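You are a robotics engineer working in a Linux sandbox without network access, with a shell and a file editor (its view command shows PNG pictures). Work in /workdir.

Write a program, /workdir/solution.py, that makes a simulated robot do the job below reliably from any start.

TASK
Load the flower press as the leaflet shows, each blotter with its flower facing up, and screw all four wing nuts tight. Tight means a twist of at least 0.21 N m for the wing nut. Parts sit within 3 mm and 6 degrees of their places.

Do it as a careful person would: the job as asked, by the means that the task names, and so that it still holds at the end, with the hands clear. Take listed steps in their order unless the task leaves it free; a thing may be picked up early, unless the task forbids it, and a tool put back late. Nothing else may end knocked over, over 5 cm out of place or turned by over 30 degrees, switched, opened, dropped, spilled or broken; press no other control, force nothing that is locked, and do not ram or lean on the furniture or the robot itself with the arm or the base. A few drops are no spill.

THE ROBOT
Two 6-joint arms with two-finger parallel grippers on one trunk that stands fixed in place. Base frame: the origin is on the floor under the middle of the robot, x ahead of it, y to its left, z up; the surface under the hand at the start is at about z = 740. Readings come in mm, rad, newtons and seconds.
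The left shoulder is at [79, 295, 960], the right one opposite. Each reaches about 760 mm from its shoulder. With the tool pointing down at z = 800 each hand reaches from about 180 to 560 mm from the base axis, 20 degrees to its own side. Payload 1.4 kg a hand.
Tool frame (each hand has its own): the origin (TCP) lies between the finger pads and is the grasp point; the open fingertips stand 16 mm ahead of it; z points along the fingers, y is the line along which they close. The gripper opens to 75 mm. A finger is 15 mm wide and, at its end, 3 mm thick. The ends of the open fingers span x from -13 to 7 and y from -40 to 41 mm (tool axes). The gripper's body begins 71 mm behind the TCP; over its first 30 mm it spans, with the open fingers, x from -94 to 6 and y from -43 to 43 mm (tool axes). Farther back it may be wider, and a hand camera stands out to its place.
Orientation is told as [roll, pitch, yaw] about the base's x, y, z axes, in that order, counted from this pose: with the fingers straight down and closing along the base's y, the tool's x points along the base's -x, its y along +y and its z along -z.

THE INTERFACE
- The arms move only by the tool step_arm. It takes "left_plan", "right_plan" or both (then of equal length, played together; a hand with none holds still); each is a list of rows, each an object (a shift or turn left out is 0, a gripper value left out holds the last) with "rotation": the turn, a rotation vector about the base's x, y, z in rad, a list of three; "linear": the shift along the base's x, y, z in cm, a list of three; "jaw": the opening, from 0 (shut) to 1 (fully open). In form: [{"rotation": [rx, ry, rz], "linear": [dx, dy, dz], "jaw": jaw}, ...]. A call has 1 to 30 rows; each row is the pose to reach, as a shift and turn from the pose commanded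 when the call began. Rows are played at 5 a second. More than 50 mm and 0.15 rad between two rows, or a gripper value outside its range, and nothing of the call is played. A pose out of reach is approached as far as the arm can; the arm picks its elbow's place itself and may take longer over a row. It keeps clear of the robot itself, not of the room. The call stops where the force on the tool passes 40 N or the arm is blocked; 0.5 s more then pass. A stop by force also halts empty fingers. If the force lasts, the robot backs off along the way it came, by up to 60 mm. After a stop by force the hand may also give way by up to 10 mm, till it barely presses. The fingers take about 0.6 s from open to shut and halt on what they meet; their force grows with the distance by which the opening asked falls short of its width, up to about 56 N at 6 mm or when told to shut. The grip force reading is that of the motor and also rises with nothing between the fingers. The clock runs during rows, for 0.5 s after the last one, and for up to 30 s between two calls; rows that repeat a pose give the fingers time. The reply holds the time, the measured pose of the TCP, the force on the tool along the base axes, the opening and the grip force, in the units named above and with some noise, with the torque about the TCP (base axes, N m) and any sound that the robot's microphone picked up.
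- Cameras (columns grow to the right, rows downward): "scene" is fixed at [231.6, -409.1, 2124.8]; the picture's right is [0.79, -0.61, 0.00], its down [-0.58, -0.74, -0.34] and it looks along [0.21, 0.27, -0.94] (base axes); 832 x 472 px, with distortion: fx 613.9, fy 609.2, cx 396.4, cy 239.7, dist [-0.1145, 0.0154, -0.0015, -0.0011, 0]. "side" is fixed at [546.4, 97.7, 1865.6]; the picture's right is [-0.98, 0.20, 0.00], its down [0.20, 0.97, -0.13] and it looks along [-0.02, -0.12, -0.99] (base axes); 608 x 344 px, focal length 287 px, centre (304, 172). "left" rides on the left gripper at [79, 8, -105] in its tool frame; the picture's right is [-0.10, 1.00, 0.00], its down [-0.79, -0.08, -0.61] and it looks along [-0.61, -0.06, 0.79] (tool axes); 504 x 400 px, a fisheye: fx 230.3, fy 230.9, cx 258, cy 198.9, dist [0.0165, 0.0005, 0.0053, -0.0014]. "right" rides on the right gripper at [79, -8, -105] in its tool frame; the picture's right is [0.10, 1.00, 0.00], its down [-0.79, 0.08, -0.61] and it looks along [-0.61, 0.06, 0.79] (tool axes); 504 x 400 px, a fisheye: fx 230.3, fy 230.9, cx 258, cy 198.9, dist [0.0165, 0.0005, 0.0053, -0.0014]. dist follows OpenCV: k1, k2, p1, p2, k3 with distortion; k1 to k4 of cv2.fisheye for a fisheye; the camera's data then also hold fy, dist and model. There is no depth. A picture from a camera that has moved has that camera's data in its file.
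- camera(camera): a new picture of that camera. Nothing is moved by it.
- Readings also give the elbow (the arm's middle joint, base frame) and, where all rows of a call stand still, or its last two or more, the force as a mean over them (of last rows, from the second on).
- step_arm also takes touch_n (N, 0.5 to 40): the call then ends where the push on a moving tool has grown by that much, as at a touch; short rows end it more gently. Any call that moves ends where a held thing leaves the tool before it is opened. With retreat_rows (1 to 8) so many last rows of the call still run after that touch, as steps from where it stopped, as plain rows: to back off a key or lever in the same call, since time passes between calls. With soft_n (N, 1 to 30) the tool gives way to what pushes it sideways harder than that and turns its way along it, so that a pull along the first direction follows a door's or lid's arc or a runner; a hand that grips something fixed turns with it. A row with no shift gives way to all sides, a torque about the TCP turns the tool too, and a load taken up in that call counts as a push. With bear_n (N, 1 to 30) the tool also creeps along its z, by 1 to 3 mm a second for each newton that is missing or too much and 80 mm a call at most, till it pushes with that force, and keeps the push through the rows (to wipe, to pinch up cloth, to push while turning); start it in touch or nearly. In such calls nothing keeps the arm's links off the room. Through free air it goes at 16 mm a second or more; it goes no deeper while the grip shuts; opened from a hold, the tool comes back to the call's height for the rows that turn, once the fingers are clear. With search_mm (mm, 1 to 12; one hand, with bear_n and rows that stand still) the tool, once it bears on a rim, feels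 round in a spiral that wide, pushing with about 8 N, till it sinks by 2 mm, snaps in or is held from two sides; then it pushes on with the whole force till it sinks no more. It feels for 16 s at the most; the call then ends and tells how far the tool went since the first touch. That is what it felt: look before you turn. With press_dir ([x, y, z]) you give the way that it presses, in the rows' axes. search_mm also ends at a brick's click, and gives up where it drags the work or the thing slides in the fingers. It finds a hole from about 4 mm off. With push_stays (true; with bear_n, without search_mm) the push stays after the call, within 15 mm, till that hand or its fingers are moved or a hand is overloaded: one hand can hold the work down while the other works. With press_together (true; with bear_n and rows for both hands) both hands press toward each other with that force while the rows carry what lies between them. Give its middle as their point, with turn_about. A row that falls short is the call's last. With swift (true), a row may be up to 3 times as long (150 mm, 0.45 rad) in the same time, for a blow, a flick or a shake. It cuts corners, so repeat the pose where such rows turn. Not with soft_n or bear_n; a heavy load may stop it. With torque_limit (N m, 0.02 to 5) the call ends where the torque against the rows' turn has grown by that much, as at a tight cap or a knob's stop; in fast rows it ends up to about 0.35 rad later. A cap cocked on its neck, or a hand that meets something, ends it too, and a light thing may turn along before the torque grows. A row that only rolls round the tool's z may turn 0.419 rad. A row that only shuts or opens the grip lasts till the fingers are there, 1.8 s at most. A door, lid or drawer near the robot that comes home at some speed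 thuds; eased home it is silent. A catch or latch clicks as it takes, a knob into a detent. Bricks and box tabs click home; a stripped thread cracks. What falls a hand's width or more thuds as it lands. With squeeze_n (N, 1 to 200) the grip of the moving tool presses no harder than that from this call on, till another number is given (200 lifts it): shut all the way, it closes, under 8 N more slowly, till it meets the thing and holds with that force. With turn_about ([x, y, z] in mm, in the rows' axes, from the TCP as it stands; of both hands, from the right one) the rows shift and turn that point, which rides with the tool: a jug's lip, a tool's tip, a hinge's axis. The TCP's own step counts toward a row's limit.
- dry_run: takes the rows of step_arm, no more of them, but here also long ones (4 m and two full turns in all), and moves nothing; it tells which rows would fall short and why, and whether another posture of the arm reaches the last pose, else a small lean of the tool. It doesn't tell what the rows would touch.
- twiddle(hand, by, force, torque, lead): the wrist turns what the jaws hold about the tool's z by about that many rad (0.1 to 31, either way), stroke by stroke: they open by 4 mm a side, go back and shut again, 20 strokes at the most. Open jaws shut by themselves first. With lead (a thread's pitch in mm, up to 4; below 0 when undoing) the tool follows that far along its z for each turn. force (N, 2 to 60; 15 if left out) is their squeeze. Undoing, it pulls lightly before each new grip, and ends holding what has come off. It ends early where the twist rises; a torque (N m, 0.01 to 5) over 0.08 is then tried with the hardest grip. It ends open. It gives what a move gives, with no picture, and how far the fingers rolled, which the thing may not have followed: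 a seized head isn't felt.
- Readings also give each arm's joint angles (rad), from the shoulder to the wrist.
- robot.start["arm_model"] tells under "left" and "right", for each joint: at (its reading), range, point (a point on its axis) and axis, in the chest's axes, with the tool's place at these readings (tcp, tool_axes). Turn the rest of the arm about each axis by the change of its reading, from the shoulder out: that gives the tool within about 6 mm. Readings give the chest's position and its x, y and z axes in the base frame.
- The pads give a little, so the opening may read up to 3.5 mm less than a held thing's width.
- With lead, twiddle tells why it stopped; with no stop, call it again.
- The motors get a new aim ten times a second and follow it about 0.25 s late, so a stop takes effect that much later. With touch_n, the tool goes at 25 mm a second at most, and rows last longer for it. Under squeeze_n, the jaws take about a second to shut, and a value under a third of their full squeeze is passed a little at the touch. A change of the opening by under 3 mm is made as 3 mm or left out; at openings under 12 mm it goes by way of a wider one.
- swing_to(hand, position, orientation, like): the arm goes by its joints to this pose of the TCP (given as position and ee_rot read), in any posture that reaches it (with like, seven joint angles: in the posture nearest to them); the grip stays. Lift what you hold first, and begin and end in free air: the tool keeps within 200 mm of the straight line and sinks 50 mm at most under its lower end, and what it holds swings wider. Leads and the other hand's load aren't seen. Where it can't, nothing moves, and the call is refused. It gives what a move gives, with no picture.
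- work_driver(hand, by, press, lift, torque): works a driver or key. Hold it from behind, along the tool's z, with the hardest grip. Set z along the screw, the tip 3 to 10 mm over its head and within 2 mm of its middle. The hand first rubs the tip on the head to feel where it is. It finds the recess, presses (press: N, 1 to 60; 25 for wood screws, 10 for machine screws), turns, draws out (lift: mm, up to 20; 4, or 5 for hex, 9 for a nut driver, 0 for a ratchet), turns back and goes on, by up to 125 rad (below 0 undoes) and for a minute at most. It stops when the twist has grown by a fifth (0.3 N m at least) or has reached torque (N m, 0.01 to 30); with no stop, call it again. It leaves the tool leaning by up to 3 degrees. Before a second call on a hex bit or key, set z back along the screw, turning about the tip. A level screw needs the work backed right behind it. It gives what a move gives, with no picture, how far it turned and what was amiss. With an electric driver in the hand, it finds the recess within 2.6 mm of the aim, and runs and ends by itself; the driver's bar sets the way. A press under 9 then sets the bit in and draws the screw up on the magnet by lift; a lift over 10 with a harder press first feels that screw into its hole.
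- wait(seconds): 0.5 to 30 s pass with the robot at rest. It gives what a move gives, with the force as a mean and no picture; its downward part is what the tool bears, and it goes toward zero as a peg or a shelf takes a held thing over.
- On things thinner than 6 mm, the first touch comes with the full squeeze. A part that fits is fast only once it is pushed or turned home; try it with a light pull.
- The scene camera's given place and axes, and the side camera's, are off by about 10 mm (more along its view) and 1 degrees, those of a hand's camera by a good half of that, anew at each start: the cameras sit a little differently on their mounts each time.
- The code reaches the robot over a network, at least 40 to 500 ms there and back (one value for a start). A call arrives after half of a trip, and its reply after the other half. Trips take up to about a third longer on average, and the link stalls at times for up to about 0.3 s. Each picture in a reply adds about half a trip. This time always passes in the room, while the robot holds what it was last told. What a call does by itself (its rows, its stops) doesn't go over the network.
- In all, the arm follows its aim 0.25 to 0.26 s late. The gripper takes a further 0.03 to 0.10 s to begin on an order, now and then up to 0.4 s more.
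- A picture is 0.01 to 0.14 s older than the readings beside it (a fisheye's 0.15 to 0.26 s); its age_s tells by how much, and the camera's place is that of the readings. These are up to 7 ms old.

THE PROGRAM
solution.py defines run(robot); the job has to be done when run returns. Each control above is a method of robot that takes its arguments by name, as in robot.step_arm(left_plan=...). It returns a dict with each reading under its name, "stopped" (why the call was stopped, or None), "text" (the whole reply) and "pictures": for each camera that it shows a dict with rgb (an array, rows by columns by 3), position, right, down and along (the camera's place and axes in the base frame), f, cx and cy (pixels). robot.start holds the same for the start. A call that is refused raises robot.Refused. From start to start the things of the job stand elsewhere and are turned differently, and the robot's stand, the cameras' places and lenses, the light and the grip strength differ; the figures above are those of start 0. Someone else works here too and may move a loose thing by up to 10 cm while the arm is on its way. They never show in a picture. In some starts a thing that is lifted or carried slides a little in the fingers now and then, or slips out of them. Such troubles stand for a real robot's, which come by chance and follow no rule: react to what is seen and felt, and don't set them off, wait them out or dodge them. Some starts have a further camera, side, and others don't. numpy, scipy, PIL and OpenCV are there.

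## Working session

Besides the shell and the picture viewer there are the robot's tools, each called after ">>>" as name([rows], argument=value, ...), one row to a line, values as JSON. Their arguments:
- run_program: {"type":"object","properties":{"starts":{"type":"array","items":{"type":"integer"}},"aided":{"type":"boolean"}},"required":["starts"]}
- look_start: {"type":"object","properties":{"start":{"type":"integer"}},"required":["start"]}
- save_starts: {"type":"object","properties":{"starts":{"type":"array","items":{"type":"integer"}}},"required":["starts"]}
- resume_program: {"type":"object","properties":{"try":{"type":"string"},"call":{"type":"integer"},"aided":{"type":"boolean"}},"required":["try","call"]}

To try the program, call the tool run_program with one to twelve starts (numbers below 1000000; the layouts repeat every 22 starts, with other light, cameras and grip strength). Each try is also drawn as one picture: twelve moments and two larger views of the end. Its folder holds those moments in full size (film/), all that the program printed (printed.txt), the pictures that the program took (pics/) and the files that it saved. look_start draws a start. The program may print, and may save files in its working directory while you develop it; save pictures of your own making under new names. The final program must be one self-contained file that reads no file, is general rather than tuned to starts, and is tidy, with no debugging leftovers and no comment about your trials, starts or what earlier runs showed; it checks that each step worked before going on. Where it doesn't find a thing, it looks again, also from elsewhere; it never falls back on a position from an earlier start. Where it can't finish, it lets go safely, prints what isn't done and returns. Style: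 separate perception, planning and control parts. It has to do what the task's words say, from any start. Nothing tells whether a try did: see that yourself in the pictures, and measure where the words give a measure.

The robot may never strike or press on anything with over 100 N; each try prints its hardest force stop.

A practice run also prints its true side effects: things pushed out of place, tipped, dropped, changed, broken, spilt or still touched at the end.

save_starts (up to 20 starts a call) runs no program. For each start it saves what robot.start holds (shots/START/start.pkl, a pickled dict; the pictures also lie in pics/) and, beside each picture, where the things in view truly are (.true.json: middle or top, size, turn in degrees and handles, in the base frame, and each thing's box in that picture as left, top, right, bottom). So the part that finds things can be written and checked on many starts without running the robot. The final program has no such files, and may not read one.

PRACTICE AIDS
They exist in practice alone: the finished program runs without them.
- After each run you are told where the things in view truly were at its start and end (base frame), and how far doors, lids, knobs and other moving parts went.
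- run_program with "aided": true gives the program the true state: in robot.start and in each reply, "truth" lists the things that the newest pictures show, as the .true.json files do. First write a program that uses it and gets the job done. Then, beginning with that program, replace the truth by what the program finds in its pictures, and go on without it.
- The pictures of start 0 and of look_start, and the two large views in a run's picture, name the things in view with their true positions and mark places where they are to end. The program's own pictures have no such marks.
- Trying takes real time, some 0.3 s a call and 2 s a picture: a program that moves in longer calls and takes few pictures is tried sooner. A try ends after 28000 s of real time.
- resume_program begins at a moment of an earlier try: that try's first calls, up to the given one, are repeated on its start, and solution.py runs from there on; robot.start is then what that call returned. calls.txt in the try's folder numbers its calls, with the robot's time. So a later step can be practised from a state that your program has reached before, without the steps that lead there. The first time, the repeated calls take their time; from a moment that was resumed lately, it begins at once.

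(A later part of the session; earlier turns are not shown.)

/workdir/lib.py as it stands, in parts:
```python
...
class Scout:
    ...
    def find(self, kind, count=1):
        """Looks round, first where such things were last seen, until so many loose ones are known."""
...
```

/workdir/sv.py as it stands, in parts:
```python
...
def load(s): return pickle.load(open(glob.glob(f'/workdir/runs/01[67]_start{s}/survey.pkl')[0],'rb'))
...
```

```bash
cd /workdir && cat src/p6_skills.py
```

```text
# ======================================================================================
# Control: looking round, moving parts and turning nuts
# ======================================================================================

class Scout:
    """Takes the hands' cameras to where things can be seen."""

    SEARCH_POINTS = grid([520.0, 610.0, 420.0, 300.0], np.arange(-480, 481, 120.0), TABLE_Z).reshape(-1, 3)

    def __init__(self, finder, crew):
        self.finder, self.scene, self.crew = finder, finder.scene, crew

    def look_at(self, point, distance, seek=INVENTORY, swing=0.0, arm=None):
        """Looks at the point with this arm, or else the nearer; the hand, or None if there is no such viewpoint."""
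        for arm in [arm] if arm else sorted(self.scene.arms.values(), key=lambda other: abs(other.points[0, 1] - point[1])):
            pose = viewpoint(arm, np.asarray(point, float), distance, swing)
            if pose is not None:
                hand = self.crew.call(arm)
                hand.travel(pose, opening=FULL_OPENING)
                hand.look(seek)
                return hand
        return None

    def calibrate(self, hand):
        """Calibrates a hand's camera, before other backgrounds too if the fingers stand out badly."""
        fits, nominal = [], hand.arm.mount
        for x, y, pitch in ((460, 250, 0.25), (420, 350, 0.45), (270, 330, 0.0)):
            hand.arm.mount = nominal
            hand.travel(tool_pose([x, y * hand.arm.side, 900], 0, pitch))
            fits.append((hand.calibrate_camera(), hand.arm.mount))
            if fits[-1][0] > 0.52:
                break
        hand.arm.mount = max(fits, key=lambda fit: fit[0])[1]

    def survey(self):
        """Each hand finds its tray; both find the base, which ties their estimates together; then come the parts."""
        scene, finder = self.scene, self.finder
        for hand in self.crew.hands:
            if hand.arm not in finder.found_by.values():
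                self.calibrate(self.crew.call(hand.arm))
            for x, y in ((470, 320), (470, 220), (420, 400), (540, 320), (400, 250)):
                if not any(finder.found_by[tray] is hand.arm for tray in scene.known("tray")):
                    self.look_at([x, y * hand.arm.side, TABLE_Z], 230, ("tray",) + PLATES, arm=hand.arm)
        if scene.missing("tray"):
            raise Setback("a tray isn't to be seen")
        lane = np.mean([apply(tray.pose, [0, -TRAY_Y, 0]) for tray in scene.known("tray")], axis=0)
        arms = sorted(scene.arms.values(), key=lambda arm: -abs(arm.points[0, 1] - lane[1]))
        for (back, distance), arm in itertools.product(((30, 190), (60, 150), (110, 200), (0, 220), (180, 200)), arms):
            if not finder.linked and not (scene.base.found and finder.found_by[scene.base] is arm):
                hand = self.look_at((scene.base.position if scene.base.found else lane) - [back, 0, 0], distance, ["base"], arm=arm)
                if hand and scene.base.found and finder.found_by[scene.base] is not arm:
                    finder.link(hand.view, arm)
        if not finder.linked:
            raise Setback("the base isn't to be seen by both hands")
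        for tray in scene.known("tray"):
            for x in (-70, 40):
                self.look_at(apply(tray.pose, [x, SMALL_PARTS_Y, 0]), 130)

    def find(self, kind, count=1):
        """Looks round, first where such things were last seen, until so many loose ones are known."""
        if len(self.scene.loose(kind)) >= count:
            return
        hints = [body.position * [1, 1, 0] + UP * TABLE_Z for body in self.scene.missing(kind) if body in self.finder.found_by]
        hints += [apply(tray.pose, [x, SMALL_PARTS_Y, 0]) for tray in self.scene.known("tray") for x in (70, -40) if kind in BRASS]
        nearest = hints[0] if hints else np.array([500.0, 0.0, TABLE_Z])
        points = hints + sorted(self.SEARCH_POINTS, key=lambda point: np.linalg.norm(point - nearest))
        for swing, point in itertools.product((0.0, 0.7, -0.7), points):
            self.look_at(point, 135 if kind in BRASS else 190, swing=swing)
            if len(self.scene.loose(kind)) >= count:
                return
        raise Setback(f"no {kind} is to be seen")

    def inspect(self, body):
        """Settles from several close views what a stray brass thing is and how it lies."""
        spot, sightings = apply(body.pose, body.points.mean(0)), []
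        for other in self.scene.loose(*BRASS):
            if np.linalg.norm(other.position - body.position) < 12:
                self.scene.lose(other)
        for swing in (0.9, -0.9, 0.0):
            hand = self.look_at(spot, 85, (), swing) or self.look_at(spot, 110, (), swing / 2)
            if hand:
                sightings.append((hand.view, self.finder.brass_evidence(hand.view, hand.arm)))
                arm = hand.arm
        if not (sightings and self.finder.adopt(sightings, arm, spot, body)):
            raise Setback(f"the {body.kind} isn't where it was seen")


class Handler:
    """Picks parts up, threads them onto the studs or puts them down, and slides the base."""

    def __init__(self, finder, crew):
        self.finder, self.scene, self.crew = finder, finder.scene, crew
        self.failed = []

    def _see(self, hand, *bodies, seek=()):
        """Looks, once more if need be, and insists that the bodies are where they are thought to be."""
        for _ in range(2):
            hand.look(seek)
            doubtful = [body for body in bodies if not self.finder.borne_out(body)]
            if not doubtful:
                return
        if doubtful[0].carrier is None:
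            self.scene.lose(doubtful[0])
        raise Setback(f"the {doubtful[0].kind} isn't where it should be")

    def pick(self, grasp):
        hand, body, planned = self.crew.call(grasp.arm), grasp.body, grasp.pose
        self.failed.append(planned)

        def follow(distance, angle):
            """Moves the grasp along with the body's estimate, unless that has changed by more than this."""
            earlier = grasp.pose
            change = twist_between(earlier, grasp.follow())
            if np.linalg.norm(change[:3]) > distance or np.linalg.norm(change[3:]) > angle or hand.arm.room(grasp.pose) < 0:
                raise Setback(f"the {body.kind} lies otherwise than planned for")
            if grasp.go_deep(self.scene.relief(body), 1) < 0.04:
                raise Setback(f"there is no room to take the {body.kind}")
            return grasp.pose

        tolerance = min(grasp.slack / 5, 1.8 if body.kind in PLATES else 1.3)
        hand.travel(raised(planned, 60), opening=grasp.opening)
        self._see(hand, body, seek=INVENTORY)
        hand.descend(raised(follow(25, 0.45), 30), 10.0)
        self._see(hand, body)
        hand.settle(raised(follow(10, 0.3), 14), 2 * tolerance)
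        hand.settle(grasp.pose, tolerance, touch=grasp.grounded)
        hand.look()
        if np.abs(follow(6, 0.35)[:3, 3] - hand.pose[:3, 3]).max() > 1.4 * tolerance:
            if hand.settle(grasp.pose, tolerance, touch=grasp.grounded) > 3.5:
                raise Setback(f"the fingers don't get round the {body.kind}")
        hand.set_opening(0, SQUEEZE.get(body.kind, 10.0))
        if not grasp.suits(hand.arm.opening):
            self.scene.loosen(body, spread(3, 0.2, 0.002, 0.1))
            raise Setback(f"the fingers didn't get hold of the {body.kind}")
        self._take(hand, grasp)
        hand.glide([raised(hand.commanded, height) for height in (0, 0, 12, 32)], [1.0, 1.0, 3.0, 10.0])
        if body.kind in BRASS and not lies_over(body):
            hand.set_opening(0, FIRM_SQUEEZE[body.kind])
        if lies_over(body):
            hand.look()
        else:
            self._see(hand, body)
        self.failed.clear()

    def _take(self, hand, grasp):
        """Enters the body as held, centred between the pads and squared to them."""
        body, middle, closing = grasp.body, grasp.line[:3, 3], hand.pose[:3, 1]
        axis = body.pose[:3, 2] if grasp.by_hub else grasp.line[:3, 1]
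        pose = swung(body.pose, middle, np.cross(axis, closing) * np.sign(axis @ closing) * (body.kind != "washer"))
        pose = shifted(pose, closing * ((hand.pose[:3, 3] - middle) @ closing))
        loose = 4.0 if lies_over(body) else 1.0
        self.scene.reset(body, pose, np.array([1.0, 0.5, 0.6, 0.02, 0.03, 0.03]) * loose, hand.arm)

    def thread(self, hand, seat):
        """Brings the held part over its studs, finds them, slides it down and lets it go."""
        scene, body, base = self.scene, hand.held, self.scene.base
        holes = holes_of(body.kind)
        entry = raised(seat, STUD_TOP + underside(body.kind) - seat[2, 3])

        def goal(height):
            return base.pose @ raised(entry, height) @ inverse(body.local)

        def gaps():
            """Looks; how far the holes are beside their studs' tips, and how high over them."""
            self._see(hand, body, base)
            if hand.arm.room(goal(0), goal(25)) < 0 or abs(np.arcsin(goal(0)[2, 0])) > PITCHES[-1] + 0.1:
                raise Setback(f"the {body.kind} has turned in the fingers")
            offsets = apply(inverse(base.pose) @ body.pose, holes) - apply(entry, holes)
            return np.linalg.norm(offsets[:, :2], axis=1).max(), offsets[:, 2].max()

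        scene.loosen(base, spread(1.0, 0, 0, 0.01))
        hand.travel(goal(32), speed=28.0)
        scene.loosen(body, spread(0.4, 0.4, 0.01, 0.01))
        gaps()
        hand.descend(goal(11), 7.0)
        gaps()
        misses = 0
        for attempt in range(18):
            aim = base.pose[:3, :3] @ (0.45 * np.sqrt(max(misses - 1, 0)) * np.array([np.cos(2.4 * misses), np.sin(2.4 * misses), 0]))
            hand.descend(shifted(goal(3), aim), 3.0)
            if gaps()[0] > 1.0 + np.linalg.norm(aim) + 0.1 * attempt:
                continue
            hand.descend(shifted(goal(-9), aim), 3.0, may_touch=True)
            beside, height = gaps()
            if beside < 2.5 and height > -3.5:
                if body.kind in BRASS and height > -2.5:
                    scene.impose_height(body, holes[0], base.position[2] + STUD_TOP - 0.3, 0.4)
                hand.stir(4.0)
                beside, height = gaps()
            if beside < 2.5 and height < -3.5:
                return self._let_slide(hand, body, seat, goal, gaps)
            misses += 1
        raise Setback(f"the {body.kind} doesn't find its studs")

    def _let_slide(self, hand, body, seat, goal, gaps):
        """Lowers a threaded part till the fingertips are just over what lies below, or a nut meets the thread."""
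        scene = self.scene
        tips = apply(inverse(body.local), hand_points(round(hand.arm.opening), round(hand.arm.opening))[0])
        below = max(-tips[:, 2].min() - underside(body.kind), 0.0)
        height = -11.0 if body.kind == "nut" else seat[2, 3] - underside(body.kind) - STUD_TOP + below + 1.5
        if height < -9:
            hand.glide([nudged(hand.reading_for(goal(height)), hand.lag)], 5.0)
            if body.kind != "nut" and gaps()[1] > height + 4:
                hand.stir(3.0)
        if body.kind == "nut":
            local = inverse(scene.base.pose) @ body.pose
            seat = level_pose(*seat[:2, 3], local[2, 3], yaw_of(local))
        hand.set_opening(min(hand.arm.opening / body.squash + 12, FULL_OPENING))
        body.squash = 1.0
        scene.reset(body, scene.base.pose @ seat, spread(0.4, 1.0, 0.005, 0.1 if body.kind == "nut" else 0.005), scene.base)
        hand.shift(TRAVEL_Z - 20 - hand.pose[2, 3])
        try:
            self._see(hand, body)
        except Setback:
            scene.lose(body)
            raise

    def put_down(self, hand, near, reserved):
        body = hand.held
        goal = plan_putting_down(self.scene, hand.arm, body, near, reserved)
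        if goal is None:
            raise Setback(f"there is no free place for the {body.kind}")
        hand.travel(raised(goal, 45), speed=28.0)
        hand.look()
        hand.descend(raised(goal, 12), 8.0)
        hand.descend(raised(goal, -2), 3.0, may_touch=True)
        hand.set_opening(min(hand.arm.opening / body.squash + 14, FULL_OPENING))
        rest = level_pose(*body.position[:2], TABLE_Z + underside(body.kind), heading_of(body.pose))
        self.scene.lose(body)
        self.scene.sight(body, hand.arm, rest, spread(3, 0.2, 0.002, 0.1))
        hand.shift(50)

    def push(self, body, arm, poses, shift):
        """Sweeps the body along with the fingertips, and takes it to have gone by the shift."""
        hand = self.crew.call(arm)
        self.failed.append(poses[0])
        hand.travel(raised(poses[0], 45), opening=PUSH_OPENING)
        hand.look()
        hand.descend(raised(poses[0], 16), 8.0)
        hand.look()
        hand.settle(poses[0], 2.0, touch=True)
        try:
            hand.glide([nudged(hand.reading_for(pose), hand.lag) for pose in poses[1:]], 4.0)
        finally:
            self.scene.sight(body, arm, shifted(body.pose, shift), spread(4, 1, 0.2, 0.3))
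        hand.glide([hand.reading, raised(hand.reading, 40)], 10.0)

    def slide_base(self, poses):
        """Slides the base along the poses, with the fingers spread inside it."""
        scene, base = self.scene, self.scene.base
        plan = plan_base_grip(scene, poses)
        if plan is None:
            raise Setback("no hand reaches the base")
        arm, local, (entering, holding) = plan
        hand = self.crew.call(arm)
        hand.travel(raised(base.pose @ local, 65), opening=entering)
        self._see(hand, base, seek=INVENTORY)
        hand.descend(raised(base.pose @ local, 32), 10.0)
        self._see(hand, base)
        if np.linalg.norm(base.position - poses[0][:3, 3]) > 15:
            raise Setback("the base stands otherwise than planned for")
        if hand.settle(base.pose @ local, 2.0, 7.0) > 5:
            raise Setback("the fingers don't get into the base")
        hand.set_opening(holding)
        scene.reset(base, base.pose, spread(1.5, 1, 0.01, 0.02), arm)
        try:
            for stretch in [poses[first:first + 6] for first in range(1, len(poses), 6)]:
                hand.move(*(pose @ local for pose in stretch), speed=12.0)
                scene.loosen(base, spread(1.5, 1, 0.01, 0.03))
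                scene.unsettle(arm, 1.0)
                hand.look()
            rest = np.clip(poses[-1][:3, 3] - base.position, -20, 20) * [1, 1, 0]
            hand.glide([shifted(hand.commanded, rest)], 6.0)
            hand.glide([hand.reading], 6.0)
        finally:
            hand.set_opening(entering)
            pose = level_pose(*base.position[:2], TABLE_Z, yaw_of(base.pose))
            scene.sight(base, arm, pose, spread(3, 0, 0, 0.03))
            hand.shift(70)
        self._see(hand, base, seek=INVENTORY)


class Screwer:
    """Runs wing nuts down by their wing tips, and tightens them with the pads across the hub."""

    # The torques are as read, which includes about 0.04 N m of the wrist's own friction.
    SEATING_TORQUE, BEARING_TORQUE, TIGHT_TORQUE = 0.12, 0.15, 0.34
    PRESS, STEP, PAD_PLAY = 30.0, 0.07, 0.33

    def __init__(self, finder, crew):
        self.finder, self.scene, self.crew = finder, finder.scene, crew

    def _axis(self, nut):
        """The top of the nut's hub, taken to be on its stud."""
        x, y, z = nut.local[:3, 3]
        return apply(self.scene.base.pose, [np.sign(x) * HOLE_X, np.sign(y) * STUD_Y, z])

    def _grip_pose(self, nut, yaw, depth=5.0):
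        """The upright tool with its fingertips so deep beside the hub, which keeps them off the washer."""
        return tool_pose(self._axis(nut) - depth * UP, yaw) @ make_pose([1.5, 0, -FINGER_REACH])

    def _see(self, hand, nut, turned=0.0):
        """Looks at the nut after the hand may have turned it by so much."""
        scene = self.scene
        scene.reset(nut, make_pose(self._axis(nut), turn(UP * (yaw_of(nut.pose) + turned))),
                    spread(0.15, 0.5, 0.003, 0.1), scene.base)
        scene.loosen(scene.base, spread(0.7, 0, 0, 0.015))
        for _ in range(2):
            hand.look()
            if self.finder.borne_out(scene.base) and (self.finder.borne_out(nut) or self.finder.find_wings(hand.view, hand.arm, nut)):
                return
        raise Setback("the nut isn't to be seen on its stud")

    def _approach(self, nut, offset, opening, depth=5.0):
        """Brings the better hand round the nut, closing at this angle to its wings; the hand and its range of yaws."""
        arm, (low, high) = turning_arm(self.scene, np.sign(nut.local[1::-1, 3]))
        if high - low < 2.0:
            raise Setback("no hand can turn the nut where the base stands")
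        hand = self.crew.call(arm)

        def goal(height):
            return raised(self._grip_pose(nut, self._first_yaw(nut, offset, high), depth), height)

        hand.travel(goal(40), opening=opening)
        self._see(hand, nut)
        hand.travel(goal(30))
        hand.descend(goal(18), 6.0)
        self._see(hand, nut)
        yaw = heading_of(hand.pose) + wrap(heading_of(goal(0)) - heading_of(hand.pose), np.pi)
        hand.settle(self._grip_pose(nut, yaw, depth), 1.2)
        return hand, low, high

    @staticmethod
    def _first_yaw(nut, offset, high):
        """The highest yaw in range at which the pads close at this angle to the wings."""
        return high - (high - yaw_of(nut.pose) - offset) % np.pi

    def _sweep(self, hand, nut, angle, sink=0.0, **options):
        """Turns the hand about the stud, aiming off in height as on a descent."""
        start = heading_of(hand.pose)
        yaws = start + angle * np.linspace(0, 1, int(abs(angle) / 0.33) + 2)[1:]
        commands = [raised(hand.reading_for(self._grip_pose(nut, yaw)), hand.lag[2] - sink) for yaw in yaws]
        return hand.play(commands + commands[-1:], swift=True, **options)

    def run_down(self, nut, seat):
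        """Turns the nut by half turns until it bears on its washer."""
        hand, low, high = self._approach(nut, 0.0, 46.0)
        for stroke in range(26):
            hand.set_opening(0, SQUEEZE["nut"])
            start, gripped = heading_of(hand.pose), hand.arm.opening > 24
            angle = -min(np.pi, start - low) if gripped else 0.0
            free = self._sweep(hand, nut, angle, 4.0 if stroke < 3 else 0.0, torque_limit=self.SEATING_TORQUE)
            turned = heading_of(hand.pose) - start
            hand.set_opening(46.0)
            nut.restore(nut.local, np.r_[UP * turned / (2 * np.pi), np.zeros(3)])
            self._see(hand, nut, turned)
            if not free and nut.local[2, 3] < seat[2, 3] + 2.0:
                return hand.shift(30)
            self._sweep(hand, nut, self._first_yaw(nut, 0.0, high) - heading_of(hand.pose))
            hand.lag[2] += np.clip(0.7 * (self._grip_pose(nut, 0)[2, 3] - hand.pose[2, 3]), -2, 2)
        raise Setback("the nut doesn't come down on its washer")

    def _turn_in_place(self, hand, nut, angle):
        """Swings the command slowly about the stud, whatever it presses with."""
        pivot = hand.commanded[:3, 3] + self._axis(nut) - hand.pose[:3, 3]
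        axis = hand.reading[:3, :3] @ hand.pose[:3, :3].T @ UP
        hand.glide([swung(hand.commanded, pivot, axis * angle)], 5.0, self.STEP / 2, hold=2)

    def _turn_until(self, hand, nut, torque, last_yaw):
        """Turns in small steps until the nut resists with this torque, the yaw is reached or the base turns along."""
        scene, base_yaw, felt = self.scene, yaw_of(self.scene.base.pose), [hand.twist_torque]
        while heading_of(hand.pose) > last_yaw + self.STEP and len(felt) < 60:
            self._turn_in_place(hand, nut, -self.STEP * (0.6 if felt[-1] > 0.2 else 1.0))
            felt.append(hand.twist_torque)
            if np.mean(felt[-2:]) > torque or felt[-1] > 1.3 * torque:
                return True
            if felt[-1] > 0.22:
                scene.loosen(scene.base, spread(1.5, 0, 0, 0.03))
                scene.loosen(nut, spread(0, 0.1, 0, 0.07))
                hand.look()
                if abs(wrap(yaw_of(scene.base.pose) - base_yaw)) > 0.12:
                    break
        return False

    def tighten(self, nut):
        """Turns the nut until it resists with the tight torque.

        Once the pads bear on the wings the hand presses down, which keeps the base from turning along.
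        """
        for attempt in range(6):
            hand, low, _ = self._approach(nut, np.pi / 2, 34.0, 3.5 - attempt % 2)
            hand.set_opening(0)
            if not 8 < hand.arm.opening < 16:
                raise Setback("the pads don't lie on the nut's hub")
            hand.shift(hand.reading[2, 3] - hand.commanded[2, 3])
            start, tight = heading_of(hand.pose), False
            if self._turn_until(hand, nut, self.BEARING_TORQUE, low):
                press = self.PRESS + 4 * attempt
                hand.shift(-press, 8.0)
                tight = self._turn_until(hand, nut, self.TIGHT_TORQUE, max(low, heading_of(hand.pose) - 0.8))
                self._turn_in_place(hand, nut, self.STEP)
                hand.shift(press, 8.0)
            hand.set_opening(34.0)
            hand.shift(30)
            self._see(hand, nut, min(heading_of(hand.pose) - start + self.PAD_PLAY, 0.0))
            if tight:
                return
        raise Setback("the nut doesn't come tight")
```

```bash
cd /workdir && cat harness.py stub.sh x2.py build.py tr.py ed.py; cat m3.py | head -90
```

```text
"""dev harness: trace, snapshots, checkpoints. solution.py = stub that calls harness.run"""
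import sys, os, pickle, time, traceback, json
sys.path.insert(0,'/workdir')
import lib
from dev import *
T0=time.time(); TR=None; R=None; JOB=None; CFG={}
def log(*a):
    TR.write('#%d '%R.n+' '.join(str(x) for x in a)+'\n'); TR.flush()
def where():
    return '>'.join(f.name for f in traceback.extract_stack() if f.filename.endswith('lib.py') and f.name not in('run','carry_out','look','play','glide','<lambda>','_see'))
def ints(v): return '['+','.join('%.0f'%x for x in v)+']'
def f1(v): return '['+','.join('%.1f'%x for x in np.ravel(v))+']'
class Rec:
    def __init__(self,robot):
        self.r=robot; self.start=robot.start; self.Refused=robot.Refused; self.n=0; self.last=robot.start; self.lastpic={}; self.clock=0
    def __reduce__(self): return (int,())
    def __getattr__(self,k):
        f=getattr(self.r,k)
        def g(**kw):
            if time.time()-T0>CFG.get('real',9000) or self.clock>CFG.get('sim',4500) or os.path.exists('/workdir/STOP'): log('TIMEOUT'); raise Stop()
            try: rep=f(**kw)
            except self.Refused as e:
                self.n+=1; log('REFUSED',e,where()); raise
            self.n+=1; self.clock=rep.get('clock',self.clock)
            if k=='camera': self.lastpic=rep; return rep
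            self.last=rep
            extra=[l for l in rep['text'].split('\n') if not l.startswith(('left','right','chest','clock','head'))]
            h='left' if 'left_plan' in kw else 'right'
            log('   mv',h[0],len(kw.get(h+'_plan',[])),f1(rep[h+'_position']),'w%.1f'%rep[h+'_width'],'F',ints(rep[h+'_force']),'T%.2f'%rep[h+'_torque'][2],where(),*(['!!',rep.get('stopped'),extra] if extra or rep.get('stopped') else []))
            return rep
        return g
ABS=[]
_abs=Scene.absorb
def absorb(self,view,arm,bodies,*a):
    r=_abs(self,view,arm,bodies,*a); c='a' if len(bodies)>len(self.riding_on(self.base)) or not bodies else bodies[0].kind[0]; ABS.append((c.upper() if r>=(a[0] if a else .4) else c)+('%d'%(r*100) if c=='a' else '')); return r
Scene.absorb=absorb
def light(sc):
    ix={m:i for i,m in enumerate(sc.members)}
    return sc.covariance[np.triu_indices(len(sc.covariance))],[{k:(ix.get(v) if k=='carrier' else v) for k,v in vars(m).items() if k not in('boxes','edges','parts','points') or isinstance(m,Arm)} for m in sc.members]
_look=Hand.look
def look(self,seek=()):
    sc=self.scene; before=set(sc.known()); t=time.process_time()
    pickle.dump(light(sc),open('c/l%04d.pkl'%(R.n+1),'wb')); ref=min(sc.known() or [self],key=lambda b:np.linalg.norm(b.pose[:3,3]-self.pose[:3,3])+1e3*(b is self.held)); p0=inverse(ref.pose)@self.pose; del ABS[:]
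    _look(self,seek)
    inn=twist_between(p0,inverse(ref.pose)@self.pose)
    now=set(sc.known()); truth=R.lastpic.get('truth')
    s='look %s %s'%(self.name[0],where())+''.join(' +'+b.kind+ints(b.position) for b in now-before)+''.join(' -'+b.kind+ints(b.position) for b in before-now)
    s+=' | '+' '.join('%s%.2f'%(b.kind[:3],b.support) for b in sc.known() if b.seen>10 and (b.support<0.5 or b is sc.base or b is self.held))
    b=self.held
    if b is not None: s+=' | held '+f1(b.local[:3,3])
    if b is not None and b is not sc.base and sc.base.found and np.linalg.norm(b.position-sc.base.position)<130:
        loc=inverse(sc.base.pose)@b.pose; s+=' rel '+f1(loc[:3,3])+' lean%.0f'%np.degrees(lean_of(loc))
        if truth:
            tb=versus(sc.base,truth); tt=versus(b,truth)
            if tb and tt:
                B=level_pose(*(np.array(tb[0]['centre'])-[0,0,34]),np.radians(tb[0]['yaw'])); B=B@level_pose(0,0,0,np.pi/2*round(wrap(yaw_of(sc.base.pose)-yaw_of(B))/(np.pi/2)))
                s+=' true '+f1(apply(inverse(B),tt[0]['centre']))+' tilt%.0f'%tt[0]['tilt']
    log(s,'inn%.1f/%.1f'%(np.linalg.norm(inn[:3]),57.3*np.linalg.norm(inn[3:])),''.join(ABS),'%.1fs'%(time.process_time()-t))
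    self.view.blockers=sc.blockers(); im=draw(self.view,sc.known(),1.5); cv2.putText(im,'%d %s'%(R.n,where()[-50:]),(6,20),0,0.55,(255,255,255),2)
    cv2.imwrite('s/%04d.jpg'%R.n,im,[cv2.IMWRITE_JPEG_QUALITY,85])
    if truth: open('truth.jsonl','a').write(json.dumps([R.n,[(t['name'],t['centre'],t['yaw'],t['tilt']) for t in truth]])+'\n')
Hand.look=look
_desc=Hand.descend
def desc(self,goal,*a,**k):
    l0=self.lag.copy(); z0=self.pose[2,3]; _desc(self,goal,*a,**k); log('   desc',self.name[0],'from %.0f'%(z0-goal[2,3]),'miss',f1(twist_between(goal,self.pose)*[1,1,1,57.3,57.3,57.3]),'used',f1(l0[:3]),'lag',f1(twist_between(self.reading,self.commanded)[:3]))
Hand.descend=desc
_si=Setback.__init__
def sinit(self,*a): _si(self,*a); log('SETBACK',*a,where())
Setback.__init__=sinit
_pick=Handler.pick
def pick(self,g):
    log('PICK',g.body.kind,ints(g.body.position),'lean%.0f'%np.degrees(lean_of(g.body.pose)),'L' if g.arm is self.scene.arms['left'] else 'R','pitch%.2f along%d depth%.1f slack%d width%.1f padx%.1f head%.2f'%(g.pitch,g.along,g.depth,g.slack,g.width,g.pad_x,heading_of(g.pose)))
    return _pick(self,g)
Handler.pick=pick
_put=Handler.put_down
def put(self,hand,*a):
    b=hand.held; so=hand.set_opening
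    def so2(*x,**k):
        log('PUT',b.kind,f1(b.position),'lean%.0f roll%.0f pitch%.2f yaw%.2f'%(np.degrees(lean_of(b.pose)),np.degrees(np.arcsin(b.pose[2,1])),np.arcsin(-hand.pose[2,0]),heading_of(hand.pose)),'low%.1f tips%.1f'%(apply(b.pose,b.points)[:,2].min(),fingertip_height(hand.pose))); return so(*x,**k)
    hand.set_opening=so2
    try: return _put(self,hand,*a)
    finally: del hand.set_opening
Handler.put_down=put
_push=Handler.push
def push(self,b,arm,poses,shift):
    log('PUSH',b.kind,ints(b.position),ints(shift),[round(float(fingertip_height(p))) for p in poses]); return _push(self,b,arm,poses,shift)
Handler.push=push
_insp=Scout.inspect
def insp(self,b):
    _insp(self,b); log('INSPECT',b.kind,f1(b.position),'lean%.0f roll%.0f sup%.2f'%(np.degrees(lean_of(b.pose)),np.degrees(np.arcsin(b.pose[2,1])),b.support))
Scout.inspect=insp
_cal=Hand.calibrate_camera
def cal(self):
    n=self.arm.mount; s=_cal(self); log('CAL',self.name,'%.2f'%s,f1(twist_between(n,self.arm.mount)*[1,1,1,57.3,57.3,57.3])); return s
Hand.calibrate_camera=cal
class Stop(BaseException): pass
class Steps(list):
    def pop(self,i):
        r=list.pop(self,i); checkpoint(); return r
def checkpoint():
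    j=JOB
    if not j.to_do: return
    views=[h.view for h in j.crew.hands]; tr=j.troubles; j.troubles=None
    for h in j.crew.hands: h.view=None
    pickle.dump((R.n,j),open('c/%04d.pkl'%R.n,'wb')); j.troubles=tr
    for h,v in zip(j.crew.hands,views): h.view=v
    log('STEP',j.to_do[0][0],'t=%d real=%d cpu=%d'%(R.clock,time.time()-T0,time.process_time()))
    if CFG.get('stop') and CFG['stop'] in j.to_do[0][0]: raise Stop()
def run(robot,**cfg):
    global TR,R,JOB
    CFG.update(cfg); os.makedirs('s',exist_ok=True); os.makedirs('c',exist_ok=True)
    TR=open('trace.txt','w'); R=Rec(robot); t0=time.time()
    if cfg.get('resume'):
        R.n,JOB=pickle.load(open('/workdir/runs/'+cfg['resume']+'.pkl','rb')); JOB.troubles=(Setback,robot.Refused)
        for h in JOB.crew.hands: h.robot=R; h.take_in(robot.start)
    else:
        JOB=Job(R); JOB.to_do=Steps(JOB.to_do)
    if cfg.get('tries'): JOB.TRIES=cfg['tries']
    try:
        if cfg.get('script'): cfg['script'](JOB,R,log)
        else: JOB.carry_out()
        del JOB.to_do[1:]; JOB.finish()
    except Stop: print('stopped on purpose')
    except Exception: print(traceback.format_exc()[-1200:]); log('CRASH',traceback.format_exc())
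    print('calls',R.n,'clock %d real %d'%(R.clock,time.time()-t0))
#!/bin/bash
# usage: stub.sh "resume='021_start7/c/0100',stop='washer'"
cd /workdir && python build.py && cat > solution.py <<F
import os, sys
os.environ['OMP_NUM_THREADS']='1'
sys.path.insert(0,'/workdir')
import harness
def run(robot): harness.run(robot,$1)
F
python -c "import harness"
from dev import *
def righting(job):
    sc=job.scene
    for _ in range(14):
        job._bring_base(); job.scout.find('nut',4)
        todo=[b for b in sc.loose('nut') if not job.finder.is_settled(b)]
        if todo: job.scout.inspect(todo[0]); continue
        todo=[b for b in sc.loose('nut') if lies_over(b)]
        if not todo: return
        job._set_aside(todo[0])
    raise Setback('too long')
def script(job,R,log):
    job.to_do.insert(1,('right nuts',functools.partial(righting,job)))
    job.carry_out()
import glob,sys
def source(pattern='p*'): return ''.join(open(f).read() for f in sorted(glob.glob(f'/workdir/src/{pattern}.py')))
if __name__=='__main__':
    s=source()
    open('/workdir/lib.py','w').write(s)
    if len(sys.argv)>1:
        extra=''.join('\n\n'+open(f).read() for f in sys.argv[1:] if f!='final')
        open('/workdir/solution.py','w').write(s.rstrip()+'\n'+extra)
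# tr.py run a b [filter]: compact trace
import sys,glob,re
f=glob.glob('/workdir/runs/'+sys.argv[1]+'*')[0]+'/trace.txt'; a,b=int(sys.argv[2]),int(sys.argv[3]); flt=sys.argv[4] if len(sys.argv)>4 else None
for l in open(f):
    m=re.match(r'#(\d+) ',l)
    if not m or not a<=int(m[1])<=b or (flt and not re.search(flt,l)): continue
    l=re.sub(r'\S*>(\w+>\w+)',r'\1',l); l=re.sub(r' +',' ',l); l=re.sub(r' [\d.]+s$','',l.rstrip()); l=re.sub(r'; the commanded pose.*','',l); l=re.sub(r'-0\.0\b','0',l); l=l.replace('.0,',',').replace('.0]',']')
    print(l[1:210])
def sub(f,a,b):
    f=[g for g in __import__('glob').glob('/workdir/src/*.py') if g.split('/')[-1].split('_')[0]==f][0] if len(f)<4 else f
    s=open(f).read(); assert s.count(a)==1,(f,a[:70],s.count(a)); open(f,'w').write(s.replace(a,b))
# support of true and of displaced bodies under colour-model variants
from zoom import *
import re,collections,lib
def make(shade,slope,glare,sat):
    old=View.likeness0
    def lk(self,colours,name,tolerance=1.0):
        if name=='brass':
            b=old(self,colours,name)
            if sat: b=np.maximum(b,0.7*np.clip((colours[...,1]-np.maximum(1.25*self.table_colour[1],215))/25,0,1))
            return b
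        gap=np.log(np.maximum(colours,0)+12)-np.log(self.table_colour*COLOURS[name]+12)
        b=gap.mean(-1); cool=slope*b+(glare*np.maximum(b,0) if name=='board' else 0)
        hue=np.linalg.norm(gap-b[...,None]-cool[...,None]*np.array([-.707,0,.707]),axis=-1)
        return np.exp(-0.5*((hue/(0.11*tolerance))**2+(b/(np.where(b<0,shade,0.4)*tolerance))**2))
    return lk
View.likeness0=View.likeness
V=[View.likeness0,make(.4,.11,.35,1),make(.6,.11,.35,1),make(.8,.11,.35,1),make(1.1,.11,.35,1)]
def supports(view,bodies):
    p=lay_probes(view,bodies); out={}
    if p is None: return out
    for k,v in enumerate(V):
        View.likeness=v; w=p.search(5).match(np.zeros(len(p.points)),1.5)[1]
        for i,b in enumerate(bodies):
            m=p.owners==i
            if p.weight[m].sum()>10 and np.linalg.norm(b.position-view.eye)<300: out.setdefault(b,[]).append(w[m].sum()/p.weight[m].sum())
    View.likeness=V[0]; return out
POS=collections.defaultdict(list); NEG=collections.defaultdict(list); rng=np.random.default_rng(0)
for s in map(int,sys.argv[2:]):
    r='028_start%d'%s
    L=[int(l.split()[0][1:]) for l in open(rundir(r)+'/trace.txt') if ' look ' in l]
    L=[n for n in L if n>40 and (s!=53 or n<321) and (s!=61 or n<180)]
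    for n in L[::max(1,len(L)//70)]:
        sc,fd,arm,view=before(r,n); sc.absorb(view,arm,sc.known()); view.pose=arm.pose@arm.mount
        for b,v in supports(view,sc.known()).items(): POS[b.kind+('*' if b.carrier is sc.base else '')].append(v+[s,n])
        a=rng.uniform(0,6.3)
        for b in sc.known(): b.local=nudged(b.local,np.r_[11*np.cos(a),11*np.sin(a),0,0,0,0]) if b.carrier is not sc.base else b.local
        view.blockers=sc.blockers()
        for b,v in supports(view,sc.known()).items(): NEG[b.kind+('*' if b.carrier is sc.base else '')].append(v)
pickle.dump((dict(POS),dict(NEG)),open(sys.argv[1],'wb'))
```

```bash
cd /workdir && grep -rh "out of reach" runs/03[0-2]*/trace.txt runs/03[0-2]*/printed.txt runs/028_start61/calls.txt 2>/dev/null | cut -c1-420 | head -8; ls runs | tail -12; cat n6.py | head -40; cat off.py zoom.py | head -70
```

```text
right hand out of reach, approached as far as the arm can: row 2 (row 2: the arm would meet the robot's body; short by 6.0 mm and 0.0 rad)
['stopped', 'text', 'clock', 'left_position', 'left_ee_rot', 'left_force', 'left_torque', 'left_width', 'left_grasp_force', 'left_joint angles', 'left_elbow', 'right_position', 'right_ee_rot', 'right_force', 'right_torque', 'right_width', 'right_grasp_force', 'right_joint angles', 'right_elbow', 'right hand out of reach, approached as far as the arm can', "right joints allow a turn about the tool's z of", 'chest posi
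028_start53
028_start54
028_start55
028_start57
028_start58
028_start61
029_start6
029_start7
030_start61
031_start6
032_start6
032_start8
from dev import *
(P,T,A),(Po,To,Ao),root=pickle.load(open('D.pkl','rb'))
def tp(T,p): return T[:,:3,:3]@np.array(p,float)+T[:,:3,3]
def m(T,H,X,Z,R):
    Q=np.array([tp(T,h) for h in H]); b=np.maximum(Q[...,0]-X,Q[...,2]-Z).min(0)
    r=np.linalg.norm(Q[0,:,:2]-root[:2],axis=1)-R
    return np.minimum(np.minimum(b,r),Q[0,:,0]-100)
pitch=np.arccos(-T[:,2,2])*np.sign(-T[:,2,0]); yaw=np.array([heading_of(t) for t in T])
for H,X,Z,R in (([(86,0,-118)]+[(x,y,z) for x,z in((7,0),(-94,-60),(7,-60)) for y in (-48,48)],185,880,105),([(90,0,-115)]+[(x,y,z) for x,z in((7,0),(-94,-60),(7,-60)) for y in (-48,48)],185,875,100),([(90,0,-115)]+[(x,y,z) for x,z in((7,10),(-94,-55),(7,-55)) for y in (-50,50)],185,880,100),([(90,0,-115)]+[(x,y,-40) for x in (-94,7) for y in (-50,50)]+[(0,0,18)],185,880,100)):
    M=m(T,H,X,Z,R); print(np.percentile(M,[1,5,25,50,75,95,99,100]).round(1),(M>3).sum())
for i in np.argsort(-M)[:14]: print(round(M[i]),T[i,:3,3].round(),round(pitch[i],2),round(yaw[i],2),P[i,4].round(),A[i].round(2))
"""offline: rebuild scene/finder as they stood before a look"""
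import glob,json,os,sys,time
from dev import *
def rundir(r): return glob.glob('/workdir/runs/'+r+'*')[0]
def looks(r): return sorted(int(os.path.basename(f)[1:5]) for f in glob.glob(rundir(r)+'/c/l*.pkl'))
def cams(r): return [int(l.split()[0]) for l in open(rundir(r)+'/calls.txt') if 'camera' in l]
def picture(r,n):
    d=rundir(r); fs=sorted((f for f in glob.glob(d+'/pics/*.png') if not os.path.basename(f).startswith('000')),key=lambda f:int(os.path.basename(f).split('_')[0]))
    f=fs[cams(r).index(n)]; p=json.load(open(f[:-4]+'.json')); p['rgb']=cv2.imread(f)[...,::-1]; return p,os.path.basename(f).split('_')[1][:-4]
START=pickle.load(open('/workdir/shots/8/start.pkl','rb'))
def before(r,n):
    sc=Scene(START); tri,ms=pickle.load(open(rundir(r)+'/c/l%04d.pkl'%n,'rb'))[:2]
    C=np.zeros(sc.covariance.shape); C[np.triu_indices(len(C))]=tri; sc.covariance=C+np.triu(C,1).T
    for m,d in zip(sc.members,ms):
        for k,v in d.items(): setattr(m,k,(None if v is None else sc.members[v]) if k=='carrier' else v)
    for m in sc.inventory: m.boxes,m.edges=shape_of(m.kind)
    fd=Finder(sc); fd.linked=True; p,h=picture(r,n); arm=sc.arms[h]
    return sc,fd,arm,sc.view_from(arm,p)
def truth(r,n):
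    for l in open(rundir(r)+'/truth.jsonl'):
        k,T=json.loads(l)
        if k==n: return [dict(name=a,centre=np.array(b),yaw=c,tilt=d) for a,b,c,d in T]
def sup(sc): return ' '.join('%s%.2f'%(b.kind[:2],b.support) for b in sc.known() if b.seen>10)
# zoom.py run x,y,z n1 n2 ...  : crops round a point, with the brass estimate (as before the next look) drawn
from off import *
def crop(view,point,half=26,size=330,bodies=(),txt=''):
    c=view.project(np.array(point,float)); r=half*view.focal[0]/np.linalg.norm(view.eye-point); s=size/(2*r)
    M=np.array([[s,0,size/2-s*c[0]],[0,s,size/2-s*c[1]]]); im=cv2.warpAffine(np.clip(view.rgb*1.25,0,255).astype(np.uint8)[...,::-1].copy(),M,(size,size),flags=cv2.INTER_CUBIC)
    for kind,pose,col in bodies:
        for part in BRASS_PARTS[kind]:
            p=view.project(apply(pose,part))*s+M[:,2]; cv2.polylines(im,[cv2.convexHull(np.round(p*8).astype(np.int32))],True,col,1,cv2.LINE_AA,3)
    cv2.putText(im,txt,(4,14),0,0.45,(255,255,255),1); return im
def after(r,n):
    sc,fd,arm,view=before(r,n); fd.observe(view,arm); view.pose=arm.pose@arm.mount; return sc,fd,arm,view
if __name__=='__main__':
    r=sys.argv[1]; P=np.array(eval(sys.argv[2]),float); ims=[]
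    for n in map(int,sys.argv[3:]):
        sc,fd,arm,view=after(r,n); ims.append(crop(view,P,bodies=[(b.kind,b.pose,(0,255,0)) for b in sc.known(*BRASS)],txt='%d d%.0f'%(n,np.linalg.norm(view.eye-P))))
    sheet(ims,min(len(ims),4))
```

```bash
cd /workdir && grep -rh "reach" runs/03[0-2]*/*.txt runs/028*/calls.txt 2>/dev/null | cut -c1-300 | sort | uniq -c | sort -rn | head -8; ls runs/030_start61 runs/031_start6 runs/032_start6; python - <<'E'
import pickle,glob
for f in glob.glob('/workdir/runs/03[12]*/*.pkl'):
    d=pickle.load(open(f,'rb')); print(f,type(d),len(d)); 
    s=str(d); i=s.find('rows'); print(s[i-200:i+500]); break
E
```

```text
      1 right hand out of reach, approached as far as the arm can: row 2 (row 2: the arm would meet the robot's body; short by 6.0 mm and 0.0 rad)
      1 [1, 0, 0] right hand would fall short: row 17, 18, 19, 20 (row 17: the arm can't take that pose from this posture; short by 5.0 mm and 0.0 rad; no clear posture reaches the last pose from here; it does with the tool turned by [0.209, 0.017, 0.157] rad about the base axes)
      1 [0, 1, 0] right hand would fall short: row 6, 7, 8, 9, 10, 11, 12, 13, 14, 15, 16, 17, 18, 19, 20 (row 6: the arm can't take that pose from this posture; short by 5.0 mm and 0.0 rad; no clear posture reaches the last pose from here)
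      1 [0, 0, 1] every row is in reach
      1 [0, 0, -1] right hand would fall short: row 2, 3, 4, 5, 6, 7, 8, 9, 10, 11, 12, 13, 14, 15, 16, 17, 18, 19, 20 (row 2: the arm would meet the robot's body; short by 5.0 mm and 0.0 rad; no clear posture reaches the last pose from here; it does with the tool turned by [0.0, -0.262, 0.0] rad about the 
      1 [0, -1, 0] right hand would fall short: row 6, 7 (row 6: the arm would meet the robot's body; short by 5.0 mm and 0.0 rad; another posture of the arm reaches the last pose)
      1 [-1, 0, 0] right hand would fall short: row 2, 3, 4, 5, 6, 7, 8, 9, 10, 11, 12, 13, 14, 15, 16, 17, 18, 19, 20 (row 2: the arm would meet the robot's body; short by 6.0 mm and 0.0 rad; no clear posture reaches the last pose from here; it does with the tool turned by [0.0, 0.262, 0.0] rad about the b
      1 ['stopped', 'text', 'clock', 'left_position', 'left_ee_rot', 'left_force', 'left_torque', 'left_width', 'left_grasp_force', 'left_joint angles', 'left_elbow', 'right_position', 'right_ee_rot', 'right_force', 'right_torque', 'right_width', 'right_grasp_force', 'right_joint angles', 'right_elbow', 'ri
runs/030_start61:
calls.txt
film
film.png
printed.txt
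solution.py

runs/031_start6:
calls.txt
film
film.png
map.pkl
pics
printed.txt
solution.py

runs/032_start6:
calls.txt
film
film.png
map.pkl
pics
printed.txt
solution.py
/workdir/runs/031_start6/map.pkl <class 'tuple'> 2
```

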